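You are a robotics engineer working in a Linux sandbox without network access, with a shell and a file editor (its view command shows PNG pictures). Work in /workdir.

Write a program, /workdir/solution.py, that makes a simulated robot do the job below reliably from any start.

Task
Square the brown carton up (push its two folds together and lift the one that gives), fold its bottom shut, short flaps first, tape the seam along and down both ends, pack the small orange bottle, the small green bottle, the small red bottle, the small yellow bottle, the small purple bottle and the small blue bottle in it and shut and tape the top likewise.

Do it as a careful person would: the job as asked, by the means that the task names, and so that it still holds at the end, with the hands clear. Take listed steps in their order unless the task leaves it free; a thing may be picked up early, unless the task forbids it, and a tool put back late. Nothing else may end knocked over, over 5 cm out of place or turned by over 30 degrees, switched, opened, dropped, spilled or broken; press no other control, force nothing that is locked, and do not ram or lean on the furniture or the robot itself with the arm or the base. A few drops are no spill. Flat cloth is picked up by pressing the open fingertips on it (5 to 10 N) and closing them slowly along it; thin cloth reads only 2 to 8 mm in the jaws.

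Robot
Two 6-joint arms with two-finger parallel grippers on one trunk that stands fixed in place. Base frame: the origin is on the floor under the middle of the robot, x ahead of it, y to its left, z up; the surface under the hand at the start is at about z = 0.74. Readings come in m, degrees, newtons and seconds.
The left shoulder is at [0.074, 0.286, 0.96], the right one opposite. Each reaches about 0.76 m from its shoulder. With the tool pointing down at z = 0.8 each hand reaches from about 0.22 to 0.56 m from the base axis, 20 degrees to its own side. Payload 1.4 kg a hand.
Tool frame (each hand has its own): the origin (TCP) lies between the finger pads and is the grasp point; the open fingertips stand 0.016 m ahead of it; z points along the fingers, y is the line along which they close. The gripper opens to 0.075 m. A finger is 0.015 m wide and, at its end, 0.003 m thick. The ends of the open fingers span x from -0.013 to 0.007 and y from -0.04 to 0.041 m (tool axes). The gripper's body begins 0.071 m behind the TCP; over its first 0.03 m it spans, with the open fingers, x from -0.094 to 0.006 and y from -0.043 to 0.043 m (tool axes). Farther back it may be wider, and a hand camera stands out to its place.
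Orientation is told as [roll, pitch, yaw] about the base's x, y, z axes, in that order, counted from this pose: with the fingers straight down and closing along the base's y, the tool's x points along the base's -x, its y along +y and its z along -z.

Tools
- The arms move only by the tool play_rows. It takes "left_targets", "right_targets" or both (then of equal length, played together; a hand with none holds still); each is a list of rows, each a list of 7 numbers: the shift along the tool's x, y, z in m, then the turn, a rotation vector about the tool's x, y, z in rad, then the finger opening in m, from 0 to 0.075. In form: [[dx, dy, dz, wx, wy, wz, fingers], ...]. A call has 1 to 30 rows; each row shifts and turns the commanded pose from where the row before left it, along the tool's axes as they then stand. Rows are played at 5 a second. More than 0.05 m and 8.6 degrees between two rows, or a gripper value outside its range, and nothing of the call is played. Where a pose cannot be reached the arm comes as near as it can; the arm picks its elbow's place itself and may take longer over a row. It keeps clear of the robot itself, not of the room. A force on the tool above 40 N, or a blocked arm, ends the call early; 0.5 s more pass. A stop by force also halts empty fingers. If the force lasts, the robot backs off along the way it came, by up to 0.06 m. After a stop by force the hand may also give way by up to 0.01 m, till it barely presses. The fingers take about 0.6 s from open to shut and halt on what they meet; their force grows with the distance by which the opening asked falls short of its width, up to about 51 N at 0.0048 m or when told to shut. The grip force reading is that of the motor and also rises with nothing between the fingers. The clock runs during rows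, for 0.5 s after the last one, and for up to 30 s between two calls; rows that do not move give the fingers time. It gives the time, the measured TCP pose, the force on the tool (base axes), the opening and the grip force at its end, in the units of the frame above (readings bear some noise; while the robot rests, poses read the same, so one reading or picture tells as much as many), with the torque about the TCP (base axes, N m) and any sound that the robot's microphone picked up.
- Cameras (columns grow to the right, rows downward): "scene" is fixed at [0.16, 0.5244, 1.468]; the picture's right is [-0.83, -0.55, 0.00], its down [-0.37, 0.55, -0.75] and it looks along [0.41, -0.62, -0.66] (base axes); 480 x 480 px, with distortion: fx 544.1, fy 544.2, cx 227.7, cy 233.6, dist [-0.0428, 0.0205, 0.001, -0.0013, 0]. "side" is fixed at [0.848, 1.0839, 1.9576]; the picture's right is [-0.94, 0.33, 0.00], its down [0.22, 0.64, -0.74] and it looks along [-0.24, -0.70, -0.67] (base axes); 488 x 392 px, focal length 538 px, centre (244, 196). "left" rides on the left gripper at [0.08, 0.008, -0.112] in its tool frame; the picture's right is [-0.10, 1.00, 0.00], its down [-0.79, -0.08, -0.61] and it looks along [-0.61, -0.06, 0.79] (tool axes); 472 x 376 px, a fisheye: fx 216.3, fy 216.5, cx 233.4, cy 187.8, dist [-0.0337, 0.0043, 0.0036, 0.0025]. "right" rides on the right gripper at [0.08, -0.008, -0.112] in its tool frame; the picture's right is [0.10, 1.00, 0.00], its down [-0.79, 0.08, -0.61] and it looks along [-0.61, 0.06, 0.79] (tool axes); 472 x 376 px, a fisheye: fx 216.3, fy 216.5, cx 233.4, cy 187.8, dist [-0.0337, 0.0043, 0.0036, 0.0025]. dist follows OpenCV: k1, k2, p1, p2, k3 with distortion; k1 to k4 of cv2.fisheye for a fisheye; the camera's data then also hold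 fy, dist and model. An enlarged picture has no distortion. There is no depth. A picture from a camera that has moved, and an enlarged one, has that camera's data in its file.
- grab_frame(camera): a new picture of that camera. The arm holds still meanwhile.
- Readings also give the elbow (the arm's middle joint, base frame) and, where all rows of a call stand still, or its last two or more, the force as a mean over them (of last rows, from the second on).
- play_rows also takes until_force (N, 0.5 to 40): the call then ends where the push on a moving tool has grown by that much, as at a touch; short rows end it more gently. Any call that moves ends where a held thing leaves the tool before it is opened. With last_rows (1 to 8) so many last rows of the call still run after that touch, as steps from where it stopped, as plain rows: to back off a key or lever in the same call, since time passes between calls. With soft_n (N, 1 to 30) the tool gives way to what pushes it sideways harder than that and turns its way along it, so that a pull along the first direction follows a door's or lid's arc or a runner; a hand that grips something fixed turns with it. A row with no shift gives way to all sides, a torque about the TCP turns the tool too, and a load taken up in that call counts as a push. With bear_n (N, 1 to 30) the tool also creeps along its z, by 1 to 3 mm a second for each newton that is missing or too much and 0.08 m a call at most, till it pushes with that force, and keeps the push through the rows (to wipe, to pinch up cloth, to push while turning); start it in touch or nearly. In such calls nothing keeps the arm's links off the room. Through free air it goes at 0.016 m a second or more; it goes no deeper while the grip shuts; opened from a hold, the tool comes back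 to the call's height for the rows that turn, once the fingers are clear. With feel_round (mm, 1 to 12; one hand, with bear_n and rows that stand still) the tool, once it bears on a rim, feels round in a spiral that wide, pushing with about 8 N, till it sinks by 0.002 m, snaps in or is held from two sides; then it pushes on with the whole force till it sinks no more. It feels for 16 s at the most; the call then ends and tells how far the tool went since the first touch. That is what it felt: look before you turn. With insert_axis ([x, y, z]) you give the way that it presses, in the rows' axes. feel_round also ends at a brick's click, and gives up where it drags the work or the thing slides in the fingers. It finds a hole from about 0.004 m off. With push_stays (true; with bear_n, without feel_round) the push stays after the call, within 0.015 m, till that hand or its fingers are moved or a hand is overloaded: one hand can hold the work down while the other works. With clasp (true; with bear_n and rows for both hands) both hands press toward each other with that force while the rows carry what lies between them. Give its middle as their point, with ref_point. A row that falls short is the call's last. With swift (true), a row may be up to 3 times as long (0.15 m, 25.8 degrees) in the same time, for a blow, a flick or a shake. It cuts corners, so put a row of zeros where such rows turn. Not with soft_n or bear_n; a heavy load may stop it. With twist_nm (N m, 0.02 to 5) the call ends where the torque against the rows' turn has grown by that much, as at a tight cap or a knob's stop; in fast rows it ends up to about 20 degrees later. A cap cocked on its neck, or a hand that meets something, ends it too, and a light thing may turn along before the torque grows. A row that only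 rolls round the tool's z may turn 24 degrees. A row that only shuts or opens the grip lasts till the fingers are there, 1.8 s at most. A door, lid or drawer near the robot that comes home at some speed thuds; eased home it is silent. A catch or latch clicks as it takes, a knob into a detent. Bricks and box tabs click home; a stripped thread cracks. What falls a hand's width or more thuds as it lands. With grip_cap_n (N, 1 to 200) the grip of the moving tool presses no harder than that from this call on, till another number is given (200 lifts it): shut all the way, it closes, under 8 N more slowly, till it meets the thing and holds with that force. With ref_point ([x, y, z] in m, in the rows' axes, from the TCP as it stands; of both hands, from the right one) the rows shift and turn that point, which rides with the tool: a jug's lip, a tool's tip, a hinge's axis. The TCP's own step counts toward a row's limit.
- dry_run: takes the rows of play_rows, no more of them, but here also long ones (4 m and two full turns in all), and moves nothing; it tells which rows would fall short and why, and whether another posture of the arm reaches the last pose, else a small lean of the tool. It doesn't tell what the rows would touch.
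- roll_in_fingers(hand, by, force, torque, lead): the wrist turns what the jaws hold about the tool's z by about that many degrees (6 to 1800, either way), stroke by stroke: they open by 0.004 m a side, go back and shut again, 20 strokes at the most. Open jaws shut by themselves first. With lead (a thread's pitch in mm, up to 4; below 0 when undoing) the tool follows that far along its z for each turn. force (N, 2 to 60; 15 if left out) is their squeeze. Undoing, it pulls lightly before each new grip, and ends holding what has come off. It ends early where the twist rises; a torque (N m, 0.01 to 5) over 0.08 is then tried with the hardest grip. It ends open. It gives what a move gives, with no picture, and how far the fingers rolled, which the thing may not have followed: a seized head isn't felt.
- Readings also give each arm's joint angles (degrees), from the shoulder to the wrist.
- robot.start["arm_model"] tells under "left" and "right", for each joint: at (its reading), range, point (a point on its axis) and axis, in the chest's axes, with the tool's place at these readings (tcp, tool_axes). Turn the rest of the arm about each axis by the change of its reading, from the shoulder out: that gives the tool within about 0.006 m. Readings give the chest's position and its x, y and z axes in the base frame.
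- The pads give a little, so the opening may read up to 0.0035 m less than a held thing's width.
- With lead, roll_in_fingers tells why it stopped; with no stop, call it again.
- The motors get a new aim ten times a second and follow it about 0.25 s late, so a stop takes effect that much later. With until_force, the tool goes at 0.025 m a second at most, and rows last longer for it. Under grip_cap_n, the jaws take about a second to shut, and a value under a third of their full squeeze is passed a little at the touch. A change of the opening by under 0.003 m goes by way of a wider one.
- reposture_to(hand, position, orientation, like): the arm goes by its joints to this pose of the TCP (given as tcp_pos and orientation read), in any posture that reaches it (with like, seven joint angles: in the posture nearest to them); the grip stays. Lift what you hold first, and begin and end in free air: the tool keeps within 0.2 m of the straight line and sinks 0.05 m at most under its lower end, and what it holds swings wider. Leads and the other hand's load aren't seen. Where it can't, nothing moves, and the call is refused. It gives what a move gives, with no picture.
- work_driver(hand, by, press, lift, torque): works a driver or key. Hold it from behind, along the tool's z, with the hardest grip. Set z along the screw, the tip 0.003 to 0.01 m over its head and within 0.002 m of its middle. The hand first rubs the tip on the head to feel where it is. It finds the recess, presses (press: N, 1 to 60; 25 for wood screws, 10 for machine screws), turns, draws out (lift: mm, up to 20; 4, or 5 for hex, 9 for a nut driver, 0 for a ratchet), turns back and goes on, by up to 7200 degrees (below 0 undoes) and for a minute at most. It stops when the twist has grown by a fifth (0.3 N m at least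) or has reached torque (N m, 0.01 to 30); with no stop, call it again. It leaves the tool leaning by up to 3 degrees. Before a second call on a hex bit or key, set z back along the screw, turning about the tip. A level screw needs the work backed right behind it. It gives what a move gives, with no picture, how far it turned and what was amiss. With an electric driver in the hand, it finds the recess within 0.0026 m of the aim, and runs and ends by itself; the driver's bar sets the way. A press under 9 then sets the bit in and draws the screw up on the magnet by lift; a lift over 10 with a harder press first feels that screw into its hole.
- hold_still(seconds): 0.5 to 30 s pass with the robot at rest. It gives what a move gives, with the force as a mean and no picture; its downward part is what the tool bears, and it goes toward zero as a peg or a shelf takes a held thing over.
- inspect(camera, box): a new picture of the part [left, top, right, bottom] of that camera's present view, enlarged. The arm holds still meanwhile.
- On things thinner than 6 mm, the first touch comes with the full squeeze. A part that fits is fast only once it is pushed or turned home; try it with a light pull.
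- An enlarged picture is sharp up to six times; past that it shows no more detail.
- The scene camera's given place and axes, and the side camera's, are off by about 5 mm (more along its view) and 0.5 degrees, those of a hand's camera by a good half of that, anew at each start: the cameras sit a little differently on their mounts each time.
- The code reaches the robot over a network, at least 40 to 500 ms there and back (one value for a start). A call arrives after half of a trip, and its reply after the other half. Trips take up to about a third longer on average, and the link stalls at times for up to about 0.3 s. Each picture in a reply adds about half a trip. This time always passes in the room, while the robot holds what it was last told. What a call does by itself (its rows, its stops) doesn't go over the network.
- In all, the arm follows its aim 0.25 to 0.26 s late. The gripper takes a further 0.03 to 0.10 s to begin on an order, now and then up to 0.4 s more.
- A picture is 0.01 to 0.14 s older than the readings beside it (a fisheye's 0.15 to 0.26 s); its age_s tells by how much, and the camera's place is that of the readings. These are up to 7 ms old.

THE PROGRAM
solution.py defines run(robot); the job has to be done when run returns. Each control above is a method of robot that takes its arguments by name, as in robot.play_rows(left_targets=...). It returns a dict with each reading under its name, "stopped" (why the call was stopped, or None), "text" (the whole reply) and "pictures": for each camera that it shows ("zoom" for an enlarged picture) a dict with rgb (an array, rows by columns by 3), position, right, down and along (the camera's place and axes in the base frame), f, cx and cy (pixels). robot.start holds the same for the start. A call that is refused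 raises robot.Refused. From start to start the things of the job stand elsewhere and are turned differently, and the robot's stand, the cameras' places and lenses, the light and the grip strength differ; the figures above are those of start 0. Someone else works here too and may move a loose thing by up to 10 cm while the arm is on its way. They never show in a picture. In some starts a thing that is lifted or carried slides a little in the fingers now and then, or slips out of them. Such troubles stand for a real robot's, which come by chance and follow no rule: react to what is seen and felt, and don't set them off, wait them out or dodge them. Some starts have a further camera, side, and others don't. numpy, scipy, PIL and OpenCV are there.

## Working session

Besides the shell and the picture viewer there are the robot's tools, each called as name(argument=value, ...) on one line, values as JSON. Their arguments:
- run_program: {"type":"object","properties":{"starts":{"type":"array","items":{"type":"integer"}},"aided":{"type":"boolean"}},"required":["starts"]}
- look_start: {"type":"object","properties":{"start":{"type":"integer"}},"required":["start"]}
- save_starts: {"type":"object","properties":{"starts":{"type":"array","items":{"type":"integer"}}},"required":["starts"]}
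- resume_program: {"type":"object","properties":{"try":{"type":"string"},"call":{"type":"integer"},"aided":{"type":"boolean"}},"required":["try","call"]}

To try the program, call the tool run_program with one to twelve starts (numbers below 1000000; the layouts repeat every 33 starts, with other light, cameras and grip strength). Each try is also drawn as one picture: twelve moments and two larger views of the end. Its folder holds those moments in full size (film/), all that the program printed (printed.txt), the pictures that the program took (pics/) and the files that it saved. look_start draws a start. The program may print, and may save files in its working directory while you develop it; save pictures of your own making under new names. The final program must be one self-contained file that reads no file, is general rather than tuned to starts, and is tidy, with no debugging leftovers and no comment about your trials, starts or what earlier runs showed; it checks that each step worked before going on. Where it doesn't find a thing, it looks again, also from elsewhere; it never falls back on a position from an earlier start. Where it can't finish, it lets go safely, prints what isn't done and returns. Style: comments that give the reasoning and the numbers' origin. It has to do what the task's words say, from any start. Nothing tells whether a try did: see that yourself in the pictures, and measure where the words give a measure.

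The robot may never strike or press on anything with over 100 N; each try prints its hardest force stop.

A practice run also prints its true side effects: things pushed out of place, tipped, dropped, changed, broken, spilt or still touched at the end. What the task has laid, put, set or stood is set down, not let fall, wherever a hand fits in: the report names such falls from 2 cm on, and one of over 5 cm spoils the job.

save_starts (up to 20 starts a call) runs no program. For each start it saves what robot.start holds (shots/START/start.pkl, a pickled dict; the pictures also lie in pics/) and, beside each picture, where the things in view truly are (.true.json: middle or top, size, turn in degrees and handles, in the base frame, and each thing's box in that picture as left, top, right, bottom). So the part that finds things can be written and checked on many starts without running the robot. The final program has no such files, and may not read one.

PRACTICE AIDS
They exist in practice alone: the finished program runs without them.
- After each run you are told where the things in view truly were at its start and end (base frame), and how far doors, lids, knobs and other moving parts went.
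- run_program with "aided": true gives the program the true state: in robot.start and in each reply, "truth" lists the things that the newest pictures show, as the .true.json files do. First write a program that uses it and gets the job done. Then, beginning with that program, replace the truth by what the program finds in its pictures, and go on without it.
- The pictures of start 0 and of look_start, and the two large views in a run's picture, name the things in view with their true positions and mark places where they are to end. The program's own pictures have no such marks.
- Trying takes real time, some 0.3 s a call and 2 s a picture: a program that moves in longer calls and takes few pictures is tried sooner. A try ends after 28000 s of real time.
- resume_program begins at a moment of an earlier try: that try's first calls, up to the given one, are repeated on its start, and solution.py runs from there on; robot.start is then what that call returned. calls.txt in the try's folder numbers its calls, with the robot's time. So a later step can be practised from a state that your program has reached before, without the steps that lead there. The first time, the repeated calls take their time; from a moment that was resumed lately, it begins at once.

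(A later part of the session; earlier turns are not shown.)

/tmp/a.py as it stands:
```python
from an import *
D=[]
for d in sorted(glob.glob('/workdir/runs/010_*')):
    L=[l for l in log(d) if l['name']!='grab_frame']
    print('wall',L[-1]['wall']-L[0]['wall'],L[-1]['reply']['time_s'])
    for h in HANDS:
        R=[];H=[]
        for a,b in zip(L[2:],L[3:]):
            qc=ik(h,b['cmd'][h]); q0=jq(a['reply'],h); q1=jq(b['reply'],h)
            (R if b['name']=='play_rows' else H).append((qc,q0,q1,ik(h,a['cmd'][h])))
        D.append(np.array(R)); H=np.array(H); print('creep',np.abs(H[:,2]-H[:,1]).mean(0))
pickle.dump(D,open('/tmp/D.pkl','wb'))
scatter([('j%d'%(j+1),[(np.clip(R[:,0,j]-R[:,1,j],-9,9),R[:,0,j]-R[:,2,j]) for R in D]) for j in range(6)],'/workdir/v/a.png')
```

```bash
cd /workdir; cat src/base.py
```

```text
import numpy as np
import cv2
from scipy.spatial.transform import Rotation

TABLE = 0.74
HANDS = ("left", "right")
SIDE = {"left": 1.0, "right": -1.0}
OPEN = 0.075
X, Y, Z = np.eye(3)
DOWN = np.diag([-1.0, 1.0, -1.0])


def vec(*a):
    return np.array(a, float)


def unit(v):
    v = np.asarray(v, float)
    return v / np.linalg.norm(v)


def rot(axis, deg):
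    return Rotation.from_rotvec(unit(axis) * np.radians(deg)).as_matrix()


def pose(p, R=None):
    T = np.eye(4)
    T[:3, 3] = p
    if R is not None:
        T[:3, :3] = R
    return T


def inv(T):
    return pose(-T[:3, :3].T @ T[:3, 3], T[:3, :3].T)


def apply(T, P):
    return np.asarray(P, float) @ T[:3, :3].T + T[:3, 3]


def shifted(T, d):
    return pose(T[:3, 3] + d, T[:3, :3])


def turned(T, point, axis, deg):
    R = rot(axis, deg)
    return pose(point + R @ (T[:3, 3] - point), R @ T[:3, :3])


def axes(z, x=None, y=None):
    z = unit(z)
    if y is None:
        y = unit(np.cross(z, x))
        return np.column_stack([np.cross(y, z), y, z])
    x = unit(np.cross(y, z))
    return np.column_stack([x, np.cross(z, x), z])


def rotvec(R):
    return Rotation.from_matrix(R).as_rotvec()


def blend(A, B, s):
    w = rotvec(A[:3, :3].T @ B[:3, :3])
    return pose((1 - s) * A[:3, 3] + s * B[:3, 3], A[:3, :3] @ Rotation.from_rotvec(s * w).as_matrix())


def gap(A, B):
    return np.linalg.norm(A[:3, 3] - B[:3, 3]), np.degrees(np.linalg.norm(rotvec(A[:3, :3].T @ B[:3, :3])))


def wrap(deg):
    return (deg + 180.0) % 360.0 - 180.0


def level(v):
    return v * vec(1, 1, 0)


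def yaw_of(T):
    return atan2d(T[1, 0], T[0, 0])


def cosd(a):
    return np.cos(np.radians(a))


def sind(a):
    return np.sin(np.radians(a))


def atan2d(a, b):
    return np.degrees(np.arctan2(a, b))


# Arm lengths, from the joint points in robot.start["arm_model"].
UPPER, FORE, WRIST, FORE_BEND = 0.264, 0.2523, 0.074, 13.76
WRIST_TO_TCP = vec(0.044, 0.0, 0.1665)
LIMITS = np.array([[-148, 173], [-88, 118], [16, 175], [-88, 88], [2, 178], [-118, 118]], float)
TIP = vec(0.0, 0.0, 0.016)


def ik(hand, T):
    s = SIDE[hand]
    R = T[:3, :3]
    w = T[:3, 3] - R @ WRIST_TO_TCP - vec(0.06, 0.3 * s, 0.96)
    az = atan2d(w[1], w[0])
    out, nrm = vec(cosd(az), sind(az), 0), vec(-sind(az), cosd(az), 0)
    z = R[:, 2]
    elev = atan2d(z[2], z @ out)
    if elev > 90:
        elev -= 360
    side = np.degrees(np.arcsin(np.clip(z @ nrm, -1, 1)))
    r, h = w @ out - 0.02 - WRIST * cosd(elev), w[2] - WRIST * sind(elev)
    c = (r * r + h * h - UPPER ** 2 - FORE ** 2) / (2 * UPPER * FORE)
    bend = np.degrees(np.arccos(np.clip(c, -1, 1)))
    up = atan2d(h, r) + atan2d(FORE * sind(bend), UPPER + FORE * cosd(bend))
    j2, j3 = 90 - up, bend + FORE_BEND
    x0 = sind(elev) * out - cosd(elev) * Z
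    roll = atan2d(np.cross(x0, R[:, 0]) @ z, x0 @ R[:, 0])
    return vec(-s * az, j2, j3 - 300 * max(c - 1, 0), 90 - j2 - j3 - elev, 90 + s * side, -s * roll)


def fk(hand, q, points=False):
    s = SIDE[hand]
    az = -s * q[0]
    out, nrm = vec(cosd(az), sind(az), 0), vec(-sind(az), cosd(az), 0)
    def way(e):
        return cosd(e) * out + sind(e) * Z
    elev = 90 - q[1] - q[2] - q[3]
    sh = vec(0.06, 0.3 * s, 0.96) + 0.02 * out
    el = sh + UPPER * way(90 - q[1])
    wr = el + FORE * way(90 + FORE_BEND - q[1] - q[2])
    w = wr + WRIST * way(elev)
    side = s * (q[4] - 90)
    z = cosd(side) * way(elev) + sind(side) * nrm
    x0 = way(elev - 90)
    x = cosd(q[5]) * x0 - s * sind(q[5]) * np.cross(z, x0)
    R = np.column_stack([x, np.cross(z, x), z])
    T = pose(w + R @ WRIST_TO_TCP, R)
    return (T, np.array([sh, el, wr, w])) if points else T


def margin(hand, T):
    """How many degrees the joints are from their limits. A wrist near the shoulder's axis counts as a limit too."""
    q, aside = ik(hand, T), np.hypot(*(apply(T, -WRIST_TO_TCP)[:2] - (0.06, 0.3 * SIDE[hand])))
    return min((q - LIMITS[:, 0]).min(), (LIMITS[:, 1] - q).min(), 400 * (aside - 0.12))


def body(hand, T, opening=0.0, held=()):
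    """Balls (centres, radii) that cover the hand and the arm."""
    balls = [(-0.044, 0, z, 0.031) for z in (-0.11, -0.14, -0.17)] + [(0.08, 0.008 * SIDE[hand], -0.112, 0.016)]
    balls += [(x, 0, -0.122, 0.008) for x in (0.02, 0.05)]
    for s in (-1, 1):
        for x, z, r in ((0.0, 0.012, 0.004), (-0.005, -0.01, 0.008), (-0.007, -0.04, 0.012), (-0.03, -0.035, 0.011), (-0.06, -0.058, 0.012)):
            balls.append((x, s * (opening / 2 + 0.5 * r), z, r))
        balls += [(x, s * (0.045 - opening / 4), -0.085, 0.016) for x in (-0.01, -0.044, -0.078)]
    balls = np.array([*balls, *held])
    shoulder, elbow, wrist, centre = fk(hand, ik(hand, T), True)[1]
    across = unit(np.cross(shoulder - vec(0.06, 0.3 * SIDE[hand], 0.96), Z))
    knee = elbow + 0.06 * rot(across, 90 - FORE_BEND) @ unit(wrist - elbow)
    motor = centre + 0.066 * np.cross(across, unit(centre - wrist))
    arm = np.vstack([np.linspace(wrist, motor, 3)[1:], np.linspace(wrist, knee, 6), np.linspace(elbow, shoulder, 5)[:3]])
    return np.vstack([apply(T, balls[:, :3]), arm]), np.r_[balls[:, 3], np.full(len(arm), 0.036)]


def tool(back, left, yaw):
    """The tool's axes when it is turned by yaw and its wrist then leans back (to the robot) and to the left."""
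    return Rotation.from_rotvec(np.radians([-left, -back, 0])).as_matrix() @ rot(Z, yaw) @ DOWN


def bearing(hand, p):
    return atan2d(p[1] - 0.3 * SIDE[hand], p[0] - 0.06)


def reaching(hand, p, lean, turn=0.0):
    """The tool's axes when it leans from p toward its own shoulder, which gives it the longest reach."""
    return rot(Z, bearing(hand, p) + turn) @ tool(lean, 0, 0)


# The table, the plate that the arms stand on, and the mast between them.
FIXED = [(pose(vec(0.7, 0, TABLE - 0.1)), vec(0.5, 1, 0.1)), (pose(vec(0, 0, 0.88)), vec(0.145, 0.45, 0.03)),
         (pose(vec(0, 0, 1.3)), vec(0.06, 0.06, 0.5))]


def room(balls, solids):
    """The least distance between balls and boxes (pose, half sizes)."""
    least = 1.0
    for T, half in solids:
        d = np.abs(apply(inv(T), balls[0])) - half
        least = min(least, (np.linalg.norm(np.maximum(d, 0), axis=1) + np.minimum(d.max(1), 0) - balls[1]).min())
    return least


def apart(a, b):
    return (np.linalg.norm(a[0][:, None] - b[0], axis=2) - a[1][:, None] - b[1]).min()


def at(p, R, ref=TIP):
    """The tool pose that has the tool's point ref at p."""
    return pose(np.asarray(p, float) - R @ ref, R)


def project(cam, P):
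    d = np.asarray(P, float) - cam["position"]
    x, y, z = d @ cam["right"], d @ cam["down"], d @ cam["along"]
    if cam.get("model") == "fisheye":
        r = np.maximum(np.hypot(x, y), 1e-9)
        t, k = np.arctan2(r, z), cam["dist"]
        s = t * (1 + k[0] * t ** 2 + k[1] * t ** 4 + k[2] * t ** 6 + k[3] * t ** 8) / r
        a, b = x * s, y * s
    else:
        z = np.maximum(z, 1e-3)
        a, b = x / z, y / z
        if cam.get("model") == "radial":
            k1, k2, p1, p2, k3 = cam["dist"]
            r2 = a * a + b * b
            s = 1 + k1 * r2 + k2 * r2 ** 2 + k3 * r2 ** 3
            a, b = a * s + 2 * p1 * a * b + p2 * (r2 + 2 * a * a), b * s + p1 * (r2 + 2 * b * b) + 2 * p2 * a * b
    return np.stack([cam["f"] * a + cam["cx"], cam.get("fy", cam["f"]) * b + cam["cy"]], -1)


# Joint stiffness (N m / rad) and the lag that friction causes (degrees), from command against reading.
STIFF = vec(80, 80, 80, 10, 10, 10)
LAG = vec(0.37, 1.05, 0.95, 1.15, 0.9, 0.7)
CREEP = vec(6, 10, 8, 3, 4, 2.5)
STRIDE = vec(4.5, 4, 5, 7, 7, 7.5)
NONE = np.zeros(3)


def jacobian(hand, q, ref=TIP):
    T, (shoulder, elbow, wrist, centre) = fk(hand, q, True)
    s, p = SIDE[hand], apply(T, ref)
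    across = vec(sind(s * q[0]), cosd(q[0]), 0)
    turns = np.array([-s * Z, across, across, across, s * np.cross(unit(centre - wrist), across), -s * T[:3, 2]])
    return np.cross(turns, p - np.array([vec(0.06, 0.3 * s, 0), shoulder, elbow, wrist, centre, centre])).T


class Trouble(Exception):
    """A step did not work."""


class Arms:
    def __init__(self, robot):
        self.robot = robot
        self.last = robot.start if "left_tcp_pos" in robot.start else robot.hold_still(seconds=0.5)
        self.cmd, self.goal, self.push, self.lead, self.trim = {}, {}, {}, {}, {}
        self.grip = {h: OPEN if self.width(h) > 0.07 else 0.0 for h in HANDS}
        self.things, self.heard = list, ""
        self.sag = {h: np.zeros(6) for h in HANDS}
        self.off = {h: np.zeros(6) for h in HANDS}
        self.load = {h: (0.0, NONE) for h in HANDS}
        self.point = {h: TIP for h in HANDS}
        self.held = {h: np.zeros((0, 4)) for h in HANDS}
        for h in HANDS:
            self.rebase(h)

    def rebase(self, hand):
        self.cmd[hand], self.goal[hand] = self.reading(hand), self.read(hand)
        self.push[hand], self.trim[hand], self.lead[hand] = NONE, NONE, np.zeros(6)

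    def reading(self, hand):
        return pose(self.last[hand + "_tcp_pos"], Rotation.from_euler("xyz", self.last[hand + "_orientation"], degrees=True).as_matrix() @ DOWN)

    def read(self, hand):
        return fk(hand, ik(hand, self.reading(hand)) + self.off[hand])

    def correct(self, hand, off):
        """Takes a new estimate of how far the joints truly are from their readings; the arm stays where it is."""
        self.goal[hand] = fk(hand, ik(hand, self.goal[hand]) + off - self.off[hand])
        self.off[hand] = off

    def tip(self, hand):
        return apply(self.read(hand), self.point[hand])

    def miss(self, hand):
        return apply(self.goal[hand], self.point[hand]) - self.tip(hand)

    def width(self, hand):
        return self.last[hand + "_grip_width"]

    def force(self, hand):
        return np.array(self.last.get(hand + "_mean force", self.last[hand + "_ft_force"]))

    def command(self, hand, T, push):
        q = ik(hand, T)
        step = q - ik(hand, self.goal[hand])
        if np.abs(step).max() > 1e-6:
            self.lead[hand] = np.clip(step / 0.2 * CREEP, -LAG, LAG)
        self.goal[hand], self.push[hand] = T, push
        weight, middle = self.load[hand]
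        torque = jacobian(hand, q, self.point[hand]).T @ push + jacobian(hand, q, middle)[2] * weight
        aim = ik(hand, shifted(T, self.trim[hand])) - self.off[hand] + self.lead[hand] + self.sag[hand] + np.degrees(torque / STIFF)
        return fk(hand, np.clip(aim, *LIMITS.T))

    def parted(self, aims):
        """The robot refuses commands that bring the arms within 12 mm, though a hand that presses never gets there."""
        for _ in range(4):
            (a, ra), (b, rb) = (body(h, aims.get(h, self.cmd[h]), self.grip[h]) for h in HANDS)
            lack = 0.014 + ra[:, None] + rb - np.linalg.norm(a[:, None] - b, axis=2)
            i, j = np.unravel_index(lack.argmax(), lack.shape)
            if lack[i, j] < 0.001:
                break
            self.parting = max(getattr(self, "parting", 0), lack[i, j])  # DBG
            aims = {h: shifted(T, SIDE[h] * unit(a[i] - b[j]) * lack[i, j] / len(aims)) for h, T in aims.items()}
        return aims

    def eased(self, hand, path):
        """Draws a long last row out, so that the arm does not swing past its end and stick there."""
        before, (T, opening, push) = path[-2][0] if len(path) > 1 else self.goal[hand], path[-1]
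        step = np.abs(ik(hand, T) - ik(hand, before)).max()
        shares = (0.5, 0.78, 0.92, 1) if step > 2.5 else (0.55, 0.85, 1) if step > 0.8 else (1,)
        return path[:-1] + [(blend(before, T, s), opening, push) for s in shares]

    def play(self, paths, again=False):
        """paths: {hand: [(pose, opening, push), ...]}, one entry a row."""
        rows, paths = {h: [] for h in paths}, {h: self.eased(h, p) for h, p in paths.items()}
        for h, p in paths.items():  # DBG
            T = min((r[0] for r in p), key=lambda T: margin(h, T))  # DBG
            if margin(h, T) < -1: print("   limit", h, ik(h, T).round())  # DBG
        for i in range(max(len(p) for p in paths.values())):
            aims = {}
            for h, path in paths.items():
                T, self.grip[h], push = path[min(i, len(path) - 1)]
                aims[h] = self.command(h, T, push)
            aims = self.parted(aims)
            parts = 1 + int(max((gap(self.cmd[h], aims[h]) / vec(0.049, 8.5)).max() for h in paths))
            for h in paths:
                for T in [blend(self.cmd[h], aims[h], (k + 1) / parts) for k in range(parts)]:
                    D = inv(self.cmd[h]) @ T
                    rows[h].append([float(a) for a in (*D[:3, 3], *rotvec(D[:3, :3]), self.grip[h])])
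                    self.cmd[h] = T
        if getattr(self, 'parting', 0): print('   parted', self.robot.n + 1, round(self.parting * 1000)); self.parting = 0  # DBG
        for first in range(0, len(rows[h]), 30):
            self.last = self.robot.play_rows(**{h + "_targets": r[first:first + 30] for h, r in rows.items()})
            self.heard += " ".join(line for line in self.last["text"].split("\n") if "heard" in line)
            stop = self.last["stopped"] or "out of reach" in self.last["text"] and "a pose was out of reach"
            if stop:
                print("!!", self.robot.n, stop[:120], [l[:6] + l[50:] for l in self.last["text"].split("\n") if "reach" in l])  # DBG
                # A hand that presses lags so far that it may be taken for blocked, which takes the push off both.
                if "blocked" in stop and not again and any(self.push[h].any() for h in paths):
                    self.cmd = {h: self.reading(h) for h in HANDS}
                    return self.play({h: [(self.goal[h], self.grip[h], s * self.push[h]) for s in (0.4, 0.7, 1)] for h in HANDS}, True)
                for h in HANDS if "blocked" in stop else paths:
                    self.rebase(h)
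                raise Trouble(stop)

    def path(self, hand, goals=None, grip=None, push=NONE, speed=0.15, spin=40.0):
        T, poses, F = self.goal[hand], [], pose(self.point[hand])
        for G in [T] if goals is None else [goals] if isinstance(goals, np.ndarray) else goals:
            d, a = gap(T, G)
            n = 1 + int(max(d / (0.2 * speed), a / (0.2 * spin), 0 if poses else np.linalg.norm(push - self.push[hand]) / 3))
            poses += [blend(T @ F, G @ F, (i + 1) / n) @ inv(F) for i in range(n)]
            T = G
        pushes = np.linspace(self.push[hand], push, len(poses) + 1)[1:]
        return [(T, self.grip[hand] if grip is None else grip, f) for T, f in zip(poses, pushes)]

    def swing(self, hand, G, grip=None):
        a, b = ik(hand, self.goal[hand]), ik(hand, G)
        n = 1 + int(max((gap(self.goal[hand], G) / vec(0.035, 7)).max(), np.abs(a - b).max() / 7))
        return [(fk(hand, q), self.grip[hand] if grip is None else grip, NONE) for q in np.linspace(a, b, n + 1)[1:]]

    def freedom(self, hand, opening):
        """A function that tells how far a pose is from the things, from the other arm and from the joints' limits."""
        other = HANDS[hand == "left"]
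        # A hand that presses is commanded well beyond its true place, and the robot guards the commanded place too.
        arm = [np.concatenate(both) for both in zip(*(body(other, T[other], self.grip[other], self.held[other]) for T in (self.goal, self.cmd)))]
        things = self.things()

        def free(T):
            balls = body(hand, T, opening, self.held[hand])
            return vec(room(balls, things), room(balls, FIXED), apart(balls, arm) - 0.01, margin(hand, T) / 250)

        return free

    def travel(self, hand, G, grip=None):
        """Goes to G through free air, by a short detour that keeps clear of the things and the other arm."""
        S, self.trim[hand] = self.goal[hand], NONE
        free = self.freedom(hand, self.grip[hand])
        ends, chance = [(T, free(T) - 0.003) for T in (S, G)], np.random.default_rng(0)
        first, last = ik(hand, S), ik(hand, G)

        def way(via):
            stops = [first, *via, last]
            return [fk(hand, q) for a, b in zip(stops, stops[1:]) for q in np.linspace(a, b, int(1.99 + np.abs((a - b) / STRIDE).max()))[1:]] or [G]

        def cost(via, bound):
            length, lack = np.linalg.norm(np.diff([first, *via, last], axis=0) / STRIDE, axis=1).sum(), 0.0
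            for T in sorted(way(via), key=lambda T: chance.random()):
                # Close to the two ends no more room is asked for than they have themselves.
                lack = max(lack, (np.min([f + 0.25 * gap(T, E)[0] for E, f in ends], axis=0).clip(max=0.025) - free(T)).max())
                if length + 5000 * lack > bound:
                    break
            return length + 5000 * lack, lack, via

        def exits(T):
            ways = [ik(hand, shifted(T, d)) for d in (NONE, -0.06 * T[:3, 2], 0.06 * Z, 0.13 * Z, 0.1 * Z - 0.06 * T[:3, 2])]
            return [(q, q - vec(outward, 0, 0, 0, 0, 0)) for outward in (0, 25, 50) for q in ways]

        best = (1e9,)
        for via in [p + q[::-1] for p in exits(S) for q in exits(G)]:
            best = min(best, cost(np.array(via), best[0]), key=lambda c: c[0])
        for n in range(600):
            if best[1] < n * 1e-5:
                break
            best = min(best, cost(best[2] + chance.normal(size=6) * STRIDE * chance.choice((0.5, 1.5, 4)) * chance.choice(2, (4, 1)), best[0]), key=lambda c: c[0])
        if best[1] > 0.004: print("   tight travel", hand, round(best[1] * 1000), [(f * 1000).round() for _, f in ends])  # DBG
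        rows = [(T, self.grip[hand], NONE) for T in way(best[2])]
        self.play({hand: rows if grip is None else self.eased(hand, rows) + [(G, grip, NONE)]})
        self.learn(hand)

    def move(self, hand, goals=None, **how):
        return self.play({hand: self.path(hand, goals, **how)})

    def both(self, left, right, pushes=(NONE, NONE), grips=(None, None), **how):
        return self.play({h: self.path(h, G, g, f, **how) for h, G, g, f in zip(HANDS, (left, right), grips, pushes)})

    def follow(self, paths, *steered, normal=NONE):
        """Plays the paths, then adds to the steered hands' aim what they have stayed short of it, except along normal."""
        self.play(paths)
        for h in steered:
            trim = self.trim[h] + 0.7 * self.miss(h)
            self.trim[h] = np.clip(trim - (trim @ normal) * normal, -0.025, 0.025)

    def fingers(self, hand, opening):
        self.play({hand: [(self.goal[hand], opening, self.push[hand])]})
        return self.width(hand)

    def ease_off(self, *hands):
        """Takes the push off where the hand is: a fingertip that is lifted while it still sticks drags the carton along."""
        for h in hands:
            self.goal[h], self.trim[h] = shifted(self.goal[h], -self.miss(h)), NONE
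        self.play({h: self.path(h) for h in hands})

    def carry(self, hand, balls=np.zeros((0, 4)), point=TIP, weight=0.0, middle=NONE):
        """Notes what the hand holds (nothing, if nothing is given), in the tool's axes."""
        self.held[hand], self.point[hand], self.load[hand] = balls, point, (weight, middle)

    def learn(self, hand):
        """After a move through free air: what the joints have stayed off their goal is their sag in this posture."""
        e = ik(hand, self.goal[hand]) - ik(hand, self.read(hand))
        self.sag[hand] = np.clip(self.sag[hand] + 0.7 * e, -3, 3)
        return e

    def settle(self, hand, within=0.002):
        for _ in range(3):
            e = self.learn(hand)
            if np.linalg.norm(self.miss(hand)) < within:
                return
            self.lead[hand] = np.where(np.abs(e) > 0.15 * vec(1, 1, 1, 2, 2, 4), np.sign(e) * LAG, 0.5 * self.lead[hand])
            self.fingers(hand, self.grip[hand])
```

```bash
cd /workdir; cat src/see.py
```

```text
# The carton: half the inner length and width, the walls' height, the flaps' depth and the card's thickness.
LONG, WIDE, HIGH, FLAP, CARD = 0.08, 0.055, 0.125, 0.055, 0.0035


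def panels(square=90.0, upper=(0, 0, 0, 0), lower=(0, 0, 0, 0)):
    """The carton's 12 panels as (pose, half sizes), seen from the middle of its upper rim.

    x runs along the seam. square is the angle between the walls; the flaps go in the order +x, -x, +y, -y.
    """
    across, out = vec(cosd(square), sind(square), 0), []
    for k, (middle, along) in enumerate(((LONG * X, across), (-LONG * X, -across), (WIDE * across, -X), (-WIDE * across, X))):
        half, drop = (WIDE, CARD) if k < 2 else (LONG, 0.0)
        wall = pose(middle - HIGH / 2 * Z, axes(Z, x=along))
        out.append((wall @ pose(-CARD / 2 * Y), vec(half, CARD / 2, HIGH / 2 - drop)))
        for s, fold in ((1, upper[k]), (-1, lower[k])):
            hinge = wall @ pose(s * (HIGH / 2 - drop) * Z, rot(X, -s * fold))
            out.append((hinge @ pose(vec(0, -CARD / 2, s * FLAP / 2)), vec(half - CARD, CARD / 2, FLAP / 2)))
    return out


def placed(T, solids):
    return [(T @ S, half) for S, half in solids]


def ramp(a, low, high):
    return np.clip((a - low) / (high - low), 0, 1)


def sample(image, q):
    q = (q - 0.5).astype(np.float32)
    return cv2.remap(image, q[..., 0], q[..., 1], cv2.INTER_LINEAR)


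def grid(xs, ys, zs):
    return np.stack(np.meshgrid(xs, ys, zs, indexing="ij"), -1).reshape(-1, 3)


def ring(radius, z=0.0, n=12):
    return np.array([(radius * cosd(a), radius * sind(a), z) for a in np.arange(n) * 360 / n])


def tinted(cam, hue, spread, least):
    """How surely each pixel has this hue, with at least so much colour."""
    return ramp(np.abs(wrap(cam["hue"] - hue)), spread + 8, spread) * ramp(cam["colour"], 0.6 * least, 1.4 * least)


def sorted_out(cam):
    """Adds to a picture what its pixels show. Colours are log ratios to the grey table, which undoes cast and exposure."""
    r, g, b = np.log(cv2.GaussianBlur(cam["rgb"].astype(np.float32), (0, 0), 0.7) + 3).transpose(2, 0, 1)
    values = np.dstack([r - g, g - b, g])
    table = sample(values, project(cam, grid(np.arange(0.3, 0.62, 0.01), np.arange(-0.45, 0.45, 0.01), TABLE))[None])[0]
    grey = [v[(np.hypot(v[:, 0], v[:, 1] - 0.08) < 0.18) & (v[:, 2] > np.log(70))] for v in (table, values[::5, ::5].reshape(-1, 3))]
    red, yellow, light = (values - np.median(grey[len(grey[0]) < 100], axis=0)).transpose(2, 0, 1)
    cam = dict(cam, light=light, hue=atan2d(yellow, red), colour=np.hypot(red, yellow))
    dark = cv2.morphologyEx(np.uint8((light < -0.7) & (red + yellow < 0.2)), cv2.MORPH_OPEN, np.ones((5, 5)))
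    return dict(cam, card=tinted(cam, 55, 12, 0.2) * ramp(light, -1.8, -1.5), tape=tinted(cam, 55, 12, 0.55), blue=tinted(cam, -140, 25, 0.3),
                clear=np.float32(1 - cv2.dilate(dark, np.ones((5, 5)), borderValue=1)))


def on_level(cam, pixel, z):
    """The point at height z that a pixel shows, or None if it is far off the table."""
    P = grid(np.arange(0, 1, 0.03), np.arange(-0.9, 0.9, 0.03), z)
    p = P[np.linalg.norm(project(cam, P) - pixel, axis=1).argmin()]
    for _ in range(3):
        q = project(cam, [p, p + 0.001 * X, p + 0.001 * Y])
        p = p + np.r_[0.001 * np.linalg.lstsq((q[1:] - q[0]).T, pixel - q[0], rcond=None)[0], 0].clip(-0.03, 0.03)
    return p if np.linalg.norm(project(cam, p) - pixel) < 1 else None


def match(cam, marks, low, high):
    """The level pose, with (x, y, yaw) between low and high, in which the marks (image, points, weight) score best."""
    chance = np.random.default_rng(0)
    tried = chance.uniform(low, high, (12000, 3))
    for spread in (0.015, 0.01, 0.007, 0.004, 0.002, 0.001, 0.0):
        x, y, c, s = tried[:, :1], tried[:, 1:2], cosd(tried[:, 2:]), sind(tried[:, 2:])
        shares = [sample(cam[image], project(cam, np.stack([x + c * P[:, 0] - s * P[:, 1], y + s * P[:, 0] + c * P[:, 1], 0 * x + P[:, 2]], -1))).mean(1)
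                  for image, P, _ in marks]
        score = np.array([weight for *_, weight in marks]) @ shares
        tried = np.repeat(tried[np.argsort(-score)[:150]], 12, axis=0)
        tried += chance.normal(size=tried.shape) * vec(1, 1, 800) * spread * (np.arange(len(tried)) % 12 > 0)[:, None]
    return pose(vec(*tried[0, :2], 0), rot(Z, tried[0, 2])), score.max()


def table_edge(cam):
    """The x of the table's near edge: the farthest line across the picture at which the plain grey ends."""
    xs, ys = np.arange(0.16, 0.47, 0.002), np.arange(-0.45, 0.55, 0.005)
    q = project(cam, grid(xs, ys, TABLE)).reshape(len(xs), len(ys), 2)
    light, colour, clear = (cv2.blur(sample(cam[k], q), (5, 1)) for k in ("light", "colour", "clear"))
    grey = (colour[8:] < 0.1) & (np.abs(light[8:]) < 0.4) & (np.minimum(clear[8:], clear[:-8]) > 0.9) & (colour[:-8] < 0.25)
    step = ramp(np.abs(light[6:-2] - light[2:-6]) + np.abs(colour[6:-2] - colour[2:-6]), 0.04, 0.1)
    score = (step * grey).sum(1) / (grey.sum(1) + 15)
    return xs[4:-4][score > 0.75 * score.max()][-1] - 0.003


# The bottles: their height and radius, their black caps' height and radius, and the hues of what they hold.
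TALL, ROUND, CAP_TALL, CAP_ROUND = 0.107, 0.021, 0.015, 0.016
HUES = {"orange": 55, "green": 125, "red": 5, "yellow": 89, "purple": -75, "blue": -120}


def bottles_in(cam):
    """The upright bottles in a picture as {colour: (cap's middle, how much nearer its size makes it seem)}."""
    dark = cv2.morphologyEx(np.uint8((cam["light"] < -1.0) & (cam["colour"] < 0.35)), cv2.MORPH_OPEN, np.ones((3, 3)))
    count, _, sizes, middles = cv2.connectedComponentsWithStats(cv2.morphologyEx(dark, cv2.MORPH_CLOSE, np.ones((3, 3))))
    shades, found = {name: tinted(cam, hue, 14, 0.3) for name, hue in HUES.items()}, []
    for area, middle in zip(sizes[1:, 4], middles[1:] + 0.5):
        p = on_level(cam, middle, TABLE + TALL - CAP_TALL / 2) if area > 30 else None
        if p is None:
            continue
        outline = project(cam, p + np.vstack([ring(CAP_ROUND, s * CAP_TALL / 2, 24) for s in (-1, 1)]))
        size = np.sqrt(area / cv2.contourArea(cv2.convexHull(np.float32(outline))))
        below = project(cam, p + grid((-0.01, 0, 0.01), (-0.01, 0, 0.01), np.linspace(-0.07, -0.025, 6)))[None]
        share, name = max((sample(shade, below).mean(), name) for name, shade in shades.items())
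        if 0.78 < size < 1.18 and share > 0.2:
            found.append((share - abs(size - 1), name, p, size))
    return {name: (p, size) for _, name, p, size in sorted(found, key=lambda f: f[0])}


# The tape gun as it lies on its side, seen from its middle: x runs from the handle to the roller, z up.
GUN_HEIGHT, ROLL, ROLLER = 0.029, vec(0.037, 0.009, 0), vec(0.142, -0.051, 0)


def gun_in(cam):
    """The gun's pose in a picture, by its blue hub in the brown roll and its blue handle; None if it does not show."""
    along = np.linspace(-0.145, -0.035, 8)
    marks = [("blue", ROLL + ring(0.034, 0.025), 0.3), ("tape", ROLL + np.vstack([ring(0.043, 0.025), ring(0.051, 0.025)]), 0.4),
             ("blue", grid(along, (-0.027, -0.009), (-0.012, 0.012)), 0.3), ("blue", grid(along, (-0.035, -0.001), 0), -0.1)]
    marks = [(image, P + (TABLE + GUN_HEIGHT) * Z, weight) for image, P, weight in marks]
    G, score = match(cam, [(image, P - ROLL, weight) for image, P, weight in marks], (0.22, 0.05, -60), (0.8, 0.6, 120))
    return G @ pose((TABLE + GUN_HEIGHT) * Z - ROLL) if score > 0.6 else None


def first_hit(eye, P, solids):
    """For the rays from eye through P: how far they go, and which solid they meet."""
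    rays = (P - eye) / np.linalg.norm(P - eye, axis=1, keepdims=True)
    depth = np.full((len(solids), len(P)), 9.0)
    for d, (T, half) in zip(depth, solids):
        ends = (np.array([-half, half])[:, None] - apply(inv(T), eye)) / (rays @ T[:3, :3] + 1e-12)
        near, far = ends.min(0).max(1), ends.max(0).min(1)
        d[(near < far) & (near > 0)] = near[(near < far) & (near > 0)]
    return depth.min(0), depth.argmin(0)


# Points along the edges of a panel's two faces, in shares of its half sizes, and the edges' directions.
EDGES = np.array([(s, face, end, 1, 0, 0) for s in np.linspace(-0.9, 0.9, 10) for face in (-1, 1) for end in (-1, 1)] +
                 [(end, face, s, 0, 0, 1) for s in np.linspace(-0.85, 0.85, 7) for face in (-1, 1) for end in (-1, 1)])


def edge_points(solids):
    return np.vstack([apply(T, EDGES[:, :3] * half) for T, half in solids])


def edge_offsets(cam, solids, reach):
    """Looks for the solids' edges in a picture: which points show, their normals, how far off they lie, how surely."""
    P, eye = edge_points(solids), cam["position"]
    far = np.linalg.norm(P - eye, axis=1)
    aside = np.cross(P - eye, np.vstack([EDGES[:, 3:] @ T[:3, :3].T for T, _ in solids]))
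    aside *= (1.5 * far / cam["f"] / (np.linalg.norm(aside, axis=1) + 1e-9))[:, None]
    (da, a), (db, b) = first_hit(eye, P - aside, solids), first_hit(eye, P + aside, solids)
    facing = np.array([T[:3, 1] for T, _ in solids])
    outline = (db > 8) * 1.0 - (da > 8)
    inner = (np.maximum(da, db) < 8) & (a != b) & ((np.abs(da - db) > 0.03) | (np.abs((facing[a] * facing[b]).sum(1)) < 0.8))
    shown = np.flatnonzero(((outline != 0) | inner & (reach < 3)) & (first_hit(eye, P, solids)[0] > far - 0.001))
    q, outline = project(cam, P[shown]), outline[shown, None]
    normal = project(cam, (P + aside)[shown]) - q
    normal /= np.linalg.norm(normal, axis=1, keepdims=True) + 1e-9
    steps = np.arange(-2.5 * reach, 2.5 * reach + 0.1, 0.5)

    def across(image, shift):
        return sample(cam[image], q[:, None] + (steps[:, None] + shift) * normal[:, None])

    edge = np.where(outline, ramp(outline * (across("card", -1.2) - across("card", 1.2)), 0.2, 0.8),
                    0.5 * ramp(np.abs(across("light", -1) - across("light", 1)), 0.08, 0.4))
    edge = edge ** 2 * across("clear", 0) * np.exp(-0.5 * (steps / reach) ** 2)
    total = edge.sum(1)
    seen = (outline[:, 0] != 0) & (across("clear", 0).min(1) > 0.5)
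    return shown, normal, edge @ steps / (total + 1e-9), total / (total + 0.7), seen


CAMERAS = ("scene",) + HANDS


def nudged(T, e):
    """T, shifted by e[:3] (cm) and turned about its own origin by e[3:] (degrees)."""
    return pose(T[:3, 3] + e[:3] / 100, Rotation.from_rotvec(np.radians(e[3:6])).as_matrix() @ T[:3, :3])


def bottle_solid(cap):
    return pose(vec(*cap[:2], TABLE + TALL / 2)), vec(ROUND, ROUND, TALL / 2)


def gun_solids(G):
    return placed(G, [(pose(vec(0.065, 0, 0)), vec(0.09, 0.063, GUN_HEIGHT)), (pose(vec(-0.09, -0.018, 0)), vec(0.064, 0.011, 0.016))])


# The rim of the flat carton's bottom end, seen from the middle of the wall that it lies on. Its layers gape by 2 degrees.
FLAT = pose(vec(WIDE, -HIGH / 2, 0.0055), rot(X, 90))


class Sight:
    """Keeps track of the things on the table, and of how far the three cameras are from where they are said to be."""

    def __init__(self, arms):
        self.arms, arms.things = arms, self.things
        self.edge, self.gun, self.bottles = None, None, {}
        self.rim, self.angles = None, np.zeros(9)
        self.scene_off = np.zeros(6)
        self.doubt = np.diag(np.r_[np.full(6, 0.6), np.full(12, 1.5)] ** 2)

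    def solids(self, change=np.zeros(15)):
        a = self.angles + change[6:]
        return placed(nudged(self.rim, change), panels(a[0], a[1:5], a[5:]))

    def things(self):
        """All that stands in an arm's way. The instruction card leans back from 0.4 m behind the table's edge."""
        card = [] if self.edge is None else [(pose(vec(self.edge + 0.45, 0, TABLE + 0.11), rot(Y, 20)), vec(0.01, 0.22, 0.125))]
        return (card + [bottle_solid(p) for p in self.bottles.values()] + ([] if self.gun is None else gun_solids(self.gun)) +
                ([] if self.rim is None else self.solids()))

    def corrected(self, name, cam, change=np.zeros(6)):
        if name in HANDS:
            q = ik(name, self.arms.read(name))
            M = fk(name, q + change) @ inv(fk(name, q - self.arms.off[name]))
        else:
            M = nudged(pose(cam["position"]), self.scene_off + change) @ pose(-np.asarray(cam["position"]))
        return dict(cam, position=apply(M, cam["position"]), **{k: M[:3, :3] @ cam[k] for k in ("right", "down", "along")})

    def picture(self, name):
        """A new picture, in which what the arms hide is marked as not clear."""
        cam = sorted_out(self.arms.robot.grab_frame(camera=name)["pictures"][name])
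        for hand in set(HANDS) - {name}:
            for p, r in zip(*body(hand, self.arms.read(hand))):
                depth = (p - cam["position"]) @ cam["along"]
                if r > 0.035 and depth > 0.08:
                    cv2.circle(cam["clear"], project(cam, p).clip(-9999, 9999).astype(int), int(r * cam["f"] / np.linalg.norm(p - cam["position"])), 0, -1)
        return cam

    def view(self, name):
        return self.corrected(name, self.picture(name))

    def seat(self):
        low = min(T[2, 3] - np.abs(T[2, :3]) @ half for T, half in self.solids())
        self.rim = shifted(self.rim, (TABLE - low) * Z)

    def find(self, cam):
        """Moves the carton, in its present shape, to where it best covers the card in a picture."""
        P = edge_points(self.solids())[::7]
        middle = (P.min(0) + P.max(0)) / 2
        marks = [("card", middle * Z + size * (P - middle), weight) for size, weight in ((0.93, 1), (1.2, -0.5))]
        self.rim = match(cam, marks, (self.edge, -0.3, -90), (self.edge + 0.38, 0.4, 90))[0] @ shifted(self.rim, -level(middle))

    def fit(self, views, prior):
        """Fits the carton's edges and the cameras' errors to pictures: the share of its outline found, the changes, their weights."""
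        x = np.zeros(33)
        for reach in (14, 10, 7, 5, 3.5, 2.5, 1.8, 1.3):
            solids = self.solids(x[:15])
            P = edge_points(solids)
            moved = [edge_points(self.solids(x[:15] + 0.05 * k)) for k in np.eye(15)]
            H, g, good = prior.copy(), -prior @ x, []
            for name, view in views.items():
                own = slice(15 + 6 * CAMERAS.index(name), 21 + 6 * CAMERAS.index(name))
                cam = self.corrected(name, view, x[own])
                i, normal, offset, weight, seen = edge_offsets(cam, solids, reach)
                q, J = project(cam, P[i]), np.zeros((33, len(i)))
                J[:15] = [((project(cam, M[i]) - q) * normal).sum(1) / 0.05 for M in moved]
                J[own] = [((project(self.corrected(name, view, x[own] + 0.05 * k), P[i]) - q) * normal).sum(1) / 0.05 for k in np.eye(6)]
                good.append((weight[seen] > 0.4).sum() / (seen.sum() + 5))
                weight = weight / (1 + reach) ** 2
                H, g = H + J * weight @ J.T, g + J * weight @ offset
            x = x + np.linalg.solve(H, g)
        return max(good), x, H, self.rim

    def look(self, *names, shift=1.5, turn=6.0, angles=(4, 4, 4, 4, 4), lift=0.0):
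        """Fits the carton to new pictures. The numbers say how far it may be from the last estimate (cm, degrees)."""
        if not lift:
            self.seat()
        if MOCK: self.arms.robot.n += len(names); return {}  # DBG
        views = {n: self.picture(n) for n in names}
        prior = np.diag(np.r_[shift, shift, lift, 5 * lift, 5 * lift, turn, angles, np.zeros(22)] ** 2 + 1e-6)
        # An arm's error changes with its posture and with the play in its joints.
        drift = np.r_[np.zeros(6), np.tile(vec(0.3, 0.3, 0.3, 0.8, 0.8, 0.8), 2)] * np.repeat([n in names for n in CAMERAS], 6)
        prior[15:, 15:] = self.doubt + np.diag(drift ** 2)
        prior, before = np.linalg.inv(prior), self.rim
        best = self.fit(views, prior)
        for name in names:
            if best[0] < 0.6:
                self.rim = before
                self.find(self.corrected(name, views[name]))
                other = self.fit(views, prior)
                print("   refind", name, round(best[0], 2), round(other[0], 2))  # DBG
                best = other if other[0] > best[0] + 0.1 else best
        share, x, H, self.rim = best
        if share < 0.3:
            report(self, views, share)  # DBG
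            raise Trouble("the carton is not to be seen as it should be")
        self.rim, self.angles = nudged(self.rim, x), self.angles + x[6:15]
        self.scene_off, self.doubt = self.scene_off + x[15:21], np.linalg.inv(H)[15:, 15:]
        for h, change in zip(HANDS, x[21:].reshape(2, 6)):
            self.arms.correct(h, self.arms.off[h] + change)
        report(self, views, share)  # DBG
        return {name: self.corrected(name, view) for name, view in views.items()}
```

```bash
cd /workdir; cat src/dbg.py; cat src/gun.py; cat tools/mk tools/last tools/looks tools/show; cat tools/vis.py; cat tools/a.py
```

```text
# ---- practice helpers ----
import pickle, time
np.set_printoptions(precision=4, suppress=True, linewidth=200)
TRUTH = {}
def truth(r):
    for t in r.get('truth', []): TRUTH.pop(t['name'], None); TRUTH[t['name']] = t
    return {t['name']: t for t in r.get('truth', [])}
def zoom(robot, cam, P, half=0.15):
    c = robot.start['pictures'].get(cam) if cam in ('scene', 'side') else None
    if c is None:
        c = CAMS.get(cam) if cam in ('scene', 'side') else None
    if c is None:
        c = CAMS[cam] = robot.grab_frame(camera=cam)['pictures'][cam]
    q = project(c, P); h = c['f'] * half / np.linalg.norm(np.asarray(P) - c['position'])
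    H, W = c['rgb'].shape[:2]
    q = np.clip(q, h, [W - h, H - h])
    r = robot.inspect(camera=cam, box=[int(max(q[0] - h, 0)), int(max(q[1] - h, 0)), int(min(q[0] + h, W)), int(min(q[1] + h, H))])
    return r
CAMS = {}
def state(A, tag='', hands=HANDS, r=None):
    t = TRUTH
    s = '%s #%d' % (tag, A.robot.n)
    for h in hands:
        e = -A.miss(h) * 1000
        w = np.degrees(rotvec(A.read(h)[:3, :3] @ A.goal[h][:3, :3].T))
        s += ' | %s e(%.0f %.0f %.0f; %.0f %.0f %.0f) F(%.1f %.1f %.1f) w%.1f' % (h[0], *e, *w, *A.force(h), A.width(h) * 1000)
    c = truth(A.last).get('brown carton')
    if c: s += ' | C %s y%.0f t%.0f' % (c['centre'], c.get('yaw', 999), c.get('tilt', 999))
    for n, v in sorted(truth(A.last).items()):
        if 'wall' in n and ' W' not in s: s += ' W%.0f' % (180 - v['now'] if 'back' in n else v['now'])
        if 'flap' in n and abs(v['now']) > 2: s += ' %s%.0f' % (''.join(w[0] for w in n.split()[2:]).replace('bf', 'B').replace('tf', 'T'), v['now'])
    g = t.get('blue tape gun')
    if g and abs(g['centre'][2] - 0.769) > 0.001: s += ' | G %s y%.0f t%.0f' % (g['centre'], g['yaw'], g['tilt'])
    for l in A.last['text'].split('\n'):
        if not l.startswith(('left_', 'right_', 'chest', 'time_s', 'stop', 'left hand out', 'right hand out')) and 'joints allow' not in l: s += '\n      > ' + l
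    print(s)
import os
RUNNO = int(os.path.basename(os.getcwd()).split('_')[0]) if '/runs/' in os.getcwd() else 0
STARTNO = int(os.getcwd().split('start')[-1].split('_')[0]) if RUNNO else 0
VAR = STARTNO // 33 % 4
class Logged:
    def __init__(s, robot):
        s.r = robot; s.start = robot.start; s.Refused = robot.Refused; s.f = open('log.pkl', 'wb'); s.A = s.S = None; s.n = 0
    def __getattr__(s, name):
        def call(**k):
            r = getattr(s.r, name)(**k); s.n += 1
            truth(r)
            pickle.dump(dict(name=name, args=k, n=s.n, wall=time.time(), reply={a: b for a, b in r.items() if a != 'pictures'}, arms=s.A and {k: v for k, v in vars(s.A).items() if k not in ('robot', 'last')}, truth=TRUTH, sight=s.S and {k: v for k, v in vars(s.S).items() if k not in ('arms', 'views')}), s.f); s.f.flush()
            return r
        return call
def begin(robot, resume=None):
    import json, glob
    for f in glob.glob('/workdir/shots/%d/pics/*.true.json' % (STARTNO % 33)): truth({'truth': json.load(open(f))['things']})
    if STARTNO % 33 == 5: TRUTH['blue tape gun'] = dict(centre=[0.537, 0.359, 0.769], yaw=13, tilt=0)
    robot = Logged(robot); truth(robot.start); robot.A = Arms(robot); robot.S = Sight(robot.A)
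    if resume:
        f = open(glob.glob('/workdir/runs/%03d_*/log.pkl' % resume[0])[0] if isinstance(resume[0], int) else '/workdir/runs/%s/log.pkl' % resume[0], 'rb')
        while True:
            l = pickle.load(f)
            if l['n'] == resume[1]: break
        vars(robot.A).update(l['arms']); TRUTH.update(l['truth']); vars(robot.S).update(l.get('sight') or {}); robot.n = resume[1]
    return robot, robot.A
import sys, builtins
_out = open('out.txt', 'w') if RUNNO else sys.stdout
def print(*a, **k): builtins.print(*a, **k, file=_out, flush=True)
MOCK = False

def skew(): return ([90] + [180 - v['now'] if 'back' in n else v['now'] for n, v in TRUTH.items() if 'wall' in n])[-1]
def rim():
    c = TRUTH['brown carton']; R = rot(Z, c['yaw']); w = skew()
    return pose(c['centre'] + R @ vec(0.055 * cosd(w), 0.0018 + 0.055 * sind(w), 0.0625), R)
def report(S, cams, good):
    W = S.solids(); c = TRUTH.get('brown carton', dict(centre=NONE, yaw=0)); T = min((W[6][0], W[9][0]), key=lambda T: np.linalg.norm(T[:3, 3] - c['centre']))
    print('  look#%d %s q%s K(%.3f %.3f %.3f; %.0f) %s err(%.0f %.0f %.0f; %.0f)' % (S.arms.robot.n, ''.join(n[0] for n in cams), np.round(good, 2), *S.rim[:3, 3], atan2d(S.rim[1, 0], S.rim[0, 0]), ' '.join('%.0f' % a for a in S.angles), *(T[:3, 3] - c['centre']) * 1000, wrap(2 * (atan2d(T[1, 0], T[0, 0]) - c['yaw'])) / 2),
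          *[S.arms.off[n].round(1) for n in cams if n in HANDS])
    s = np.linspace(-1, 1, 9); o = np.ones(9); P = np.vstack([np.c_[s, -o, o], np.c_[o, -o, -s], np.c_[-s, -o, -o], np.c_[-o, -o, s]])
    for n, cam in cams.items():
        im = cam['rgb'][:, :, ::-1].copy()
        for T, h in W: cv2.polylines(im, [((project(cam, apply(T, P * h)) - .5) * 16).astype(np.int32)], True, (0, 255, 0), 1, cv2.LINE_AA, 4)
        cv2.imwrite('L%03d_%s.png' % (S.arms.robot.n, n), cv2.addWeighted(im, 0.45, cam['rgb'][:, :, ::-1].copy(), 0.55, 0))
def viewpoint(A, hand, P, normal, n=1500):
    rng = np.random.default_rng(1); free = A.freedom(hand, 0.075); best = (-9, ik(hand, A.goal[hand]))
    for i in range(n):
        q = np.clip(best[1] + rng.normal(size=6) * rng.choice([5, 15, 40]), *LIMITS.T); T = fk(hand, q); d = apply(T, vec(0.08, 0, -0.112)) - P
        v = -unit(d) @ T[:3, :3]
        s = min(unit(d) @ normal, 0.75) + 3 * min(v @ vec(-0.2, 0, 0.98) - 0.85, 0) - 2 * abs(np.linalg.norm(d) - 0.2)
        if s > best[0] and free(T).min() > 0.03: best = s, q
    return fk(hand, best[1])
def bottles(): return [(pose(vec(*t['centre'])), vec(0.021, 0.021, 0.054)) for n, t in TRUTH.items() if 'bottle' in n]


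# The tape gun as it lies on its side, seen from its middle: x runs from the handle to the roller, z up.
ROLL, ROLLER, ROLLER_RADIUS = vec(0.037, 0.009, 0), vec(0.142, -0.051, 0), 0.012
GUN_BALLS = np.array([(*(ROLL + 0.027 * vec(cosd(a), sind(a), 0)), 0.031) for a in range(0, 360, 60)] + [(0.1, -0.025, 0, 0.028)] +
                     [(0.138, -0.045, z, 0.016) for z in (-0.014, 0.014)] + [(x, -0.018, 0, 0.017) for x in (-0.05, -0.08, -0.11, -0.14)])
CARRY_GRIP = at(vec(-0.052, -0.018, -0.018), rot(Y, -25) @ DOWN)
WORK_GRIP = at(vec(-0.047, -0.018, -0.018), rot(Z, 180) @ DOWN)


def upright(s, z, lean, y=0.0):
    return at(vec(s, y, z), rot(Y, lean) @ np.column_stack([-Z, -X, Y]), ROLLER)


def take_gun(A, G, H):
    A.travel('left', shifted(G @ H, 0.07 * Z), 0.055); A.move('left', shifted(G @ H, 0.045 * Z), speed=0.06); A.settle('left')
    A.move('left', G @ H, speed=0.06); A.settle('left'); A.fingers('left', 0); state(A, 'gripped', ['left'])
    A.load['left'], A.held['left'] = (4.3, apply(inv(H), vec(0.02, 0, 0))), np.c_[apply(inv(H), GUN_BALLS[:, :3]), GUN_BALLS[:, 3]]
    A.move('left', shifted(G @ H, 0.03 * Z), speed=0.06); state(A, 'lifted', ['left'])


def put_gun(A, G, H):
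    A.move('left', shifted(G @ H, 0.03 * Z), speed=0.1); A.settle('left')
    A.move('left', G @ H, push=-4 * Z, speed=0.03)
    A.load['left'], A.held['left'], A.push['left'] = (0.0, NONE), (), NONE
    A.fingers('left', 0); A.fingers('left', 0.055); state(A, 'put', ['left'])
    A.move('left', shifted(G @ H, 0.07 * Z), speed=0.08)


def true_gun(robot):
    robot.grab_frame(camera='left')
    g = TRUTH.get('blue tape gun', dict(centre=[0.555, 0.315, 0.769], yaw=8)); print(g)
    return pose(vec(*g['centre']), rot(Z, g['yaw']))


def gun_solids(G):
    return placed(G, [(pose(vec(0.065, 0, 0)), vec(0.09, 0.063, 0.029)), (pose(vec(-0.09, -0.018, 0)), vec(0.064, 0.011, 0.016))])
#!/bin/bash
# mk file... : concatenate src files into solution.py
cd /workdir/src; cat "$@" > ../solution.py; python3 -m py_compile ../solution.py
#!/bin/bash
ls -d /workdir/runs/*/ | sort -V | tail -${1:-1}
#!/bin/bash
# looks N [cols] [width] [rundir]: last N overlays (and last zoom) of the last run -> v/a.png
d=${4:-$(/workdir/tools/last 1)}; python3 /workdir/tools/mont.py /workdir/v/a.png ${2:-4} ${3:-380} $(ls $d/L*.png | tail -$1) $(ls $d/pics/*zoom.png 2>/dev/null | tail -1)
#!/bin/bash
# show N [cols] [width] [rundir]: last N pictures of the last run -> v/a.png
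d=${4:-$(/workdir/tools/last 1)}; python3 /workdir/tools/mont.py /workdir/v/a.png ${2:-3} ${3:-440} $(ls $d/pics/*.png | tail -$1)
from an import *
exec(open('/workdir/src/see.py').read())
def truemodel(T,stand=True):
    c=T['brown carton']; R=rot(Z,c['yaw']); w=[180-v['now'] if 'back' in n else v['now'] for n,v in T.items() if 'wall' in n][-1]
    f=lambda e:[T.get('brown carton %s %s flap'%(n,e),{'now':0})['now'] for n in ('right','left','back','front')]
    return pose(c['centre']+R@vec(.055*cosd(w),.0018+.055*sind(w),.0625),R),w,f('bottom'),f('top')
def shots(d):
    """(camera, truth after, log entry before) for each picture that the program took"""
    d=glob.glob('/workdir/runs/%03d_*'%d)[0] if isinstance(d,int) else '/workdir/runs/'+d
    L=log(d); P=[p for p in sorted(glob.glob(d+'/pics/*.png'),key=lambda p:int(os.path.basename(p).split('_')[0])) if '/000_' not in p]; out=[]
    for i,l in enumerate(L):
        if l['name'] in ('grab_frame','inspect'):
            T=dict(l['truth']); 
            for t in l['reply'].get('truth',[]): T.pop(t['name'],None); T[t['name']]=t
            c=load(P[len(out)]); c['name']=os.path.basename(P[len(out)])[:-4]; out.append((c,T,([k for k in L[:i] if k['name']=='play_rows'] or [None])[-1]))
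    return out
def draw(im,cam,solids,col,k=1):
    s=np.linspace(-1,1,9); o=np.ones(9)
    for T,h in solids:
        P=np.vstack([np.c_[s,-o,o],np.c_[o,-o,-s],np.c_[-s,-o,-o],np.c_[-o,-o,s]])*h
        cv2.polylines(im,[((project(cam,apply(T,P))*k-.5)*16).astype(np.int32)],True,col,1,cv2.LINE_AA,4)
def big(cam,k=2): return cv2.resize(cam['rgb'][:,:,::-1],None,fx=k,fy=k,interpolation=cv2.INTER_CUBIC)
def sheet(ims,cols,out='/workdir/v/a.png'):
    h=max(i.shape[0] for i in ims); w=max(i.shape[1] for i in ims)
    ims=[np.pad(i,((0,h-i.shape[0]),(0,w-i.shape[1]),(0,0))) for i in ims]
    while len(ims)%cols: ims.append(ims[0]*0)
    cv2.imwrite(out,np.vstack([np.hstack(ims[i:i+cols]) for i in range(0,len(ims),cols)]))
PARTS={'brown carton':(0,0),'brown carton back wall':(.11,0),'brown carton left wall':(-.025,0),'brown carton right wall':(.135,0)}
for e,s in (('bottom',-1),('top',1)):
    for n,u,v in (('front',0,.0903),('back',.11,.0903),('left',-.025,.0868),('right',.135,.0868)): PARTS['brown carton %s %s flap'%(n,e)]=(u,s*v)
def flat(n):
    T=things(n); a=np.array([complex(*PARTS[k]) for k in T if k in PARTS]); b=np.array([complex(*T[k]['centre'][:2]) for k in T if k in PARTS])
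    r=((b-b.mean())*np.conj(a-a.mean())).sum(); r/=abs(r); o=b.mean()-r*a.mean()
    return pose(vec(o.real,o.imag,TABLE),rot(Z,np.degrees(np.angle(r))))
def start(n): return pickle.load(open('/workdir/shots/%d/start.pkl'%n,'rb'))
from vis import *
import time
MOCK=False
def report(S,v,q): S.q=q
class R:
    def __init__(s,n): s.start=start(n); s.n=0
    def grab_frame(s,camera): return s.start
for n in range(33):
    A=Arms(R(n)); S=Sight(A); cam=S.view('scene'); S.edge=table_edge(cam); t=time.time()
    S.rim=pose(TABLE*Z,rot(Z,-90))@FLAT; S.angles[0]=2; S.find(cam); F=flat(n); c=lambda F:apply(F,.055*X)[:2]
    e=lambda:'%s %.0f'%(((c(S.rim@inv(FLAT))-c(F))*1000).round(),wrap(yaw_of(S.rim)-yaw_of(F)))
    o='%d %.3f %s'%(n,S.edge,e())
    try: V=S.look('scene',angles=np.zeros(5))
    except Trouble: print(o,'lost'); continue
    G=S.rim@inv(FLAT); vs=np.r_[np.linspace(-.108,-.07,8),np.linspace(.07,.108,8)]
    d=[sample(V['scene']['light'],project(V['scene'],apply(G,grid(u+np.linspace(-.01,.01,21),vs,.009))).reshape(21,-1,2)).mean(1) for u in (.028,.082)]
    print(o,e(),'q%.2f'%S.q,'slots',[round(float(np.median(a)-a.min()),2) for a in d],'%.1fs'%(time.time()-t))
```

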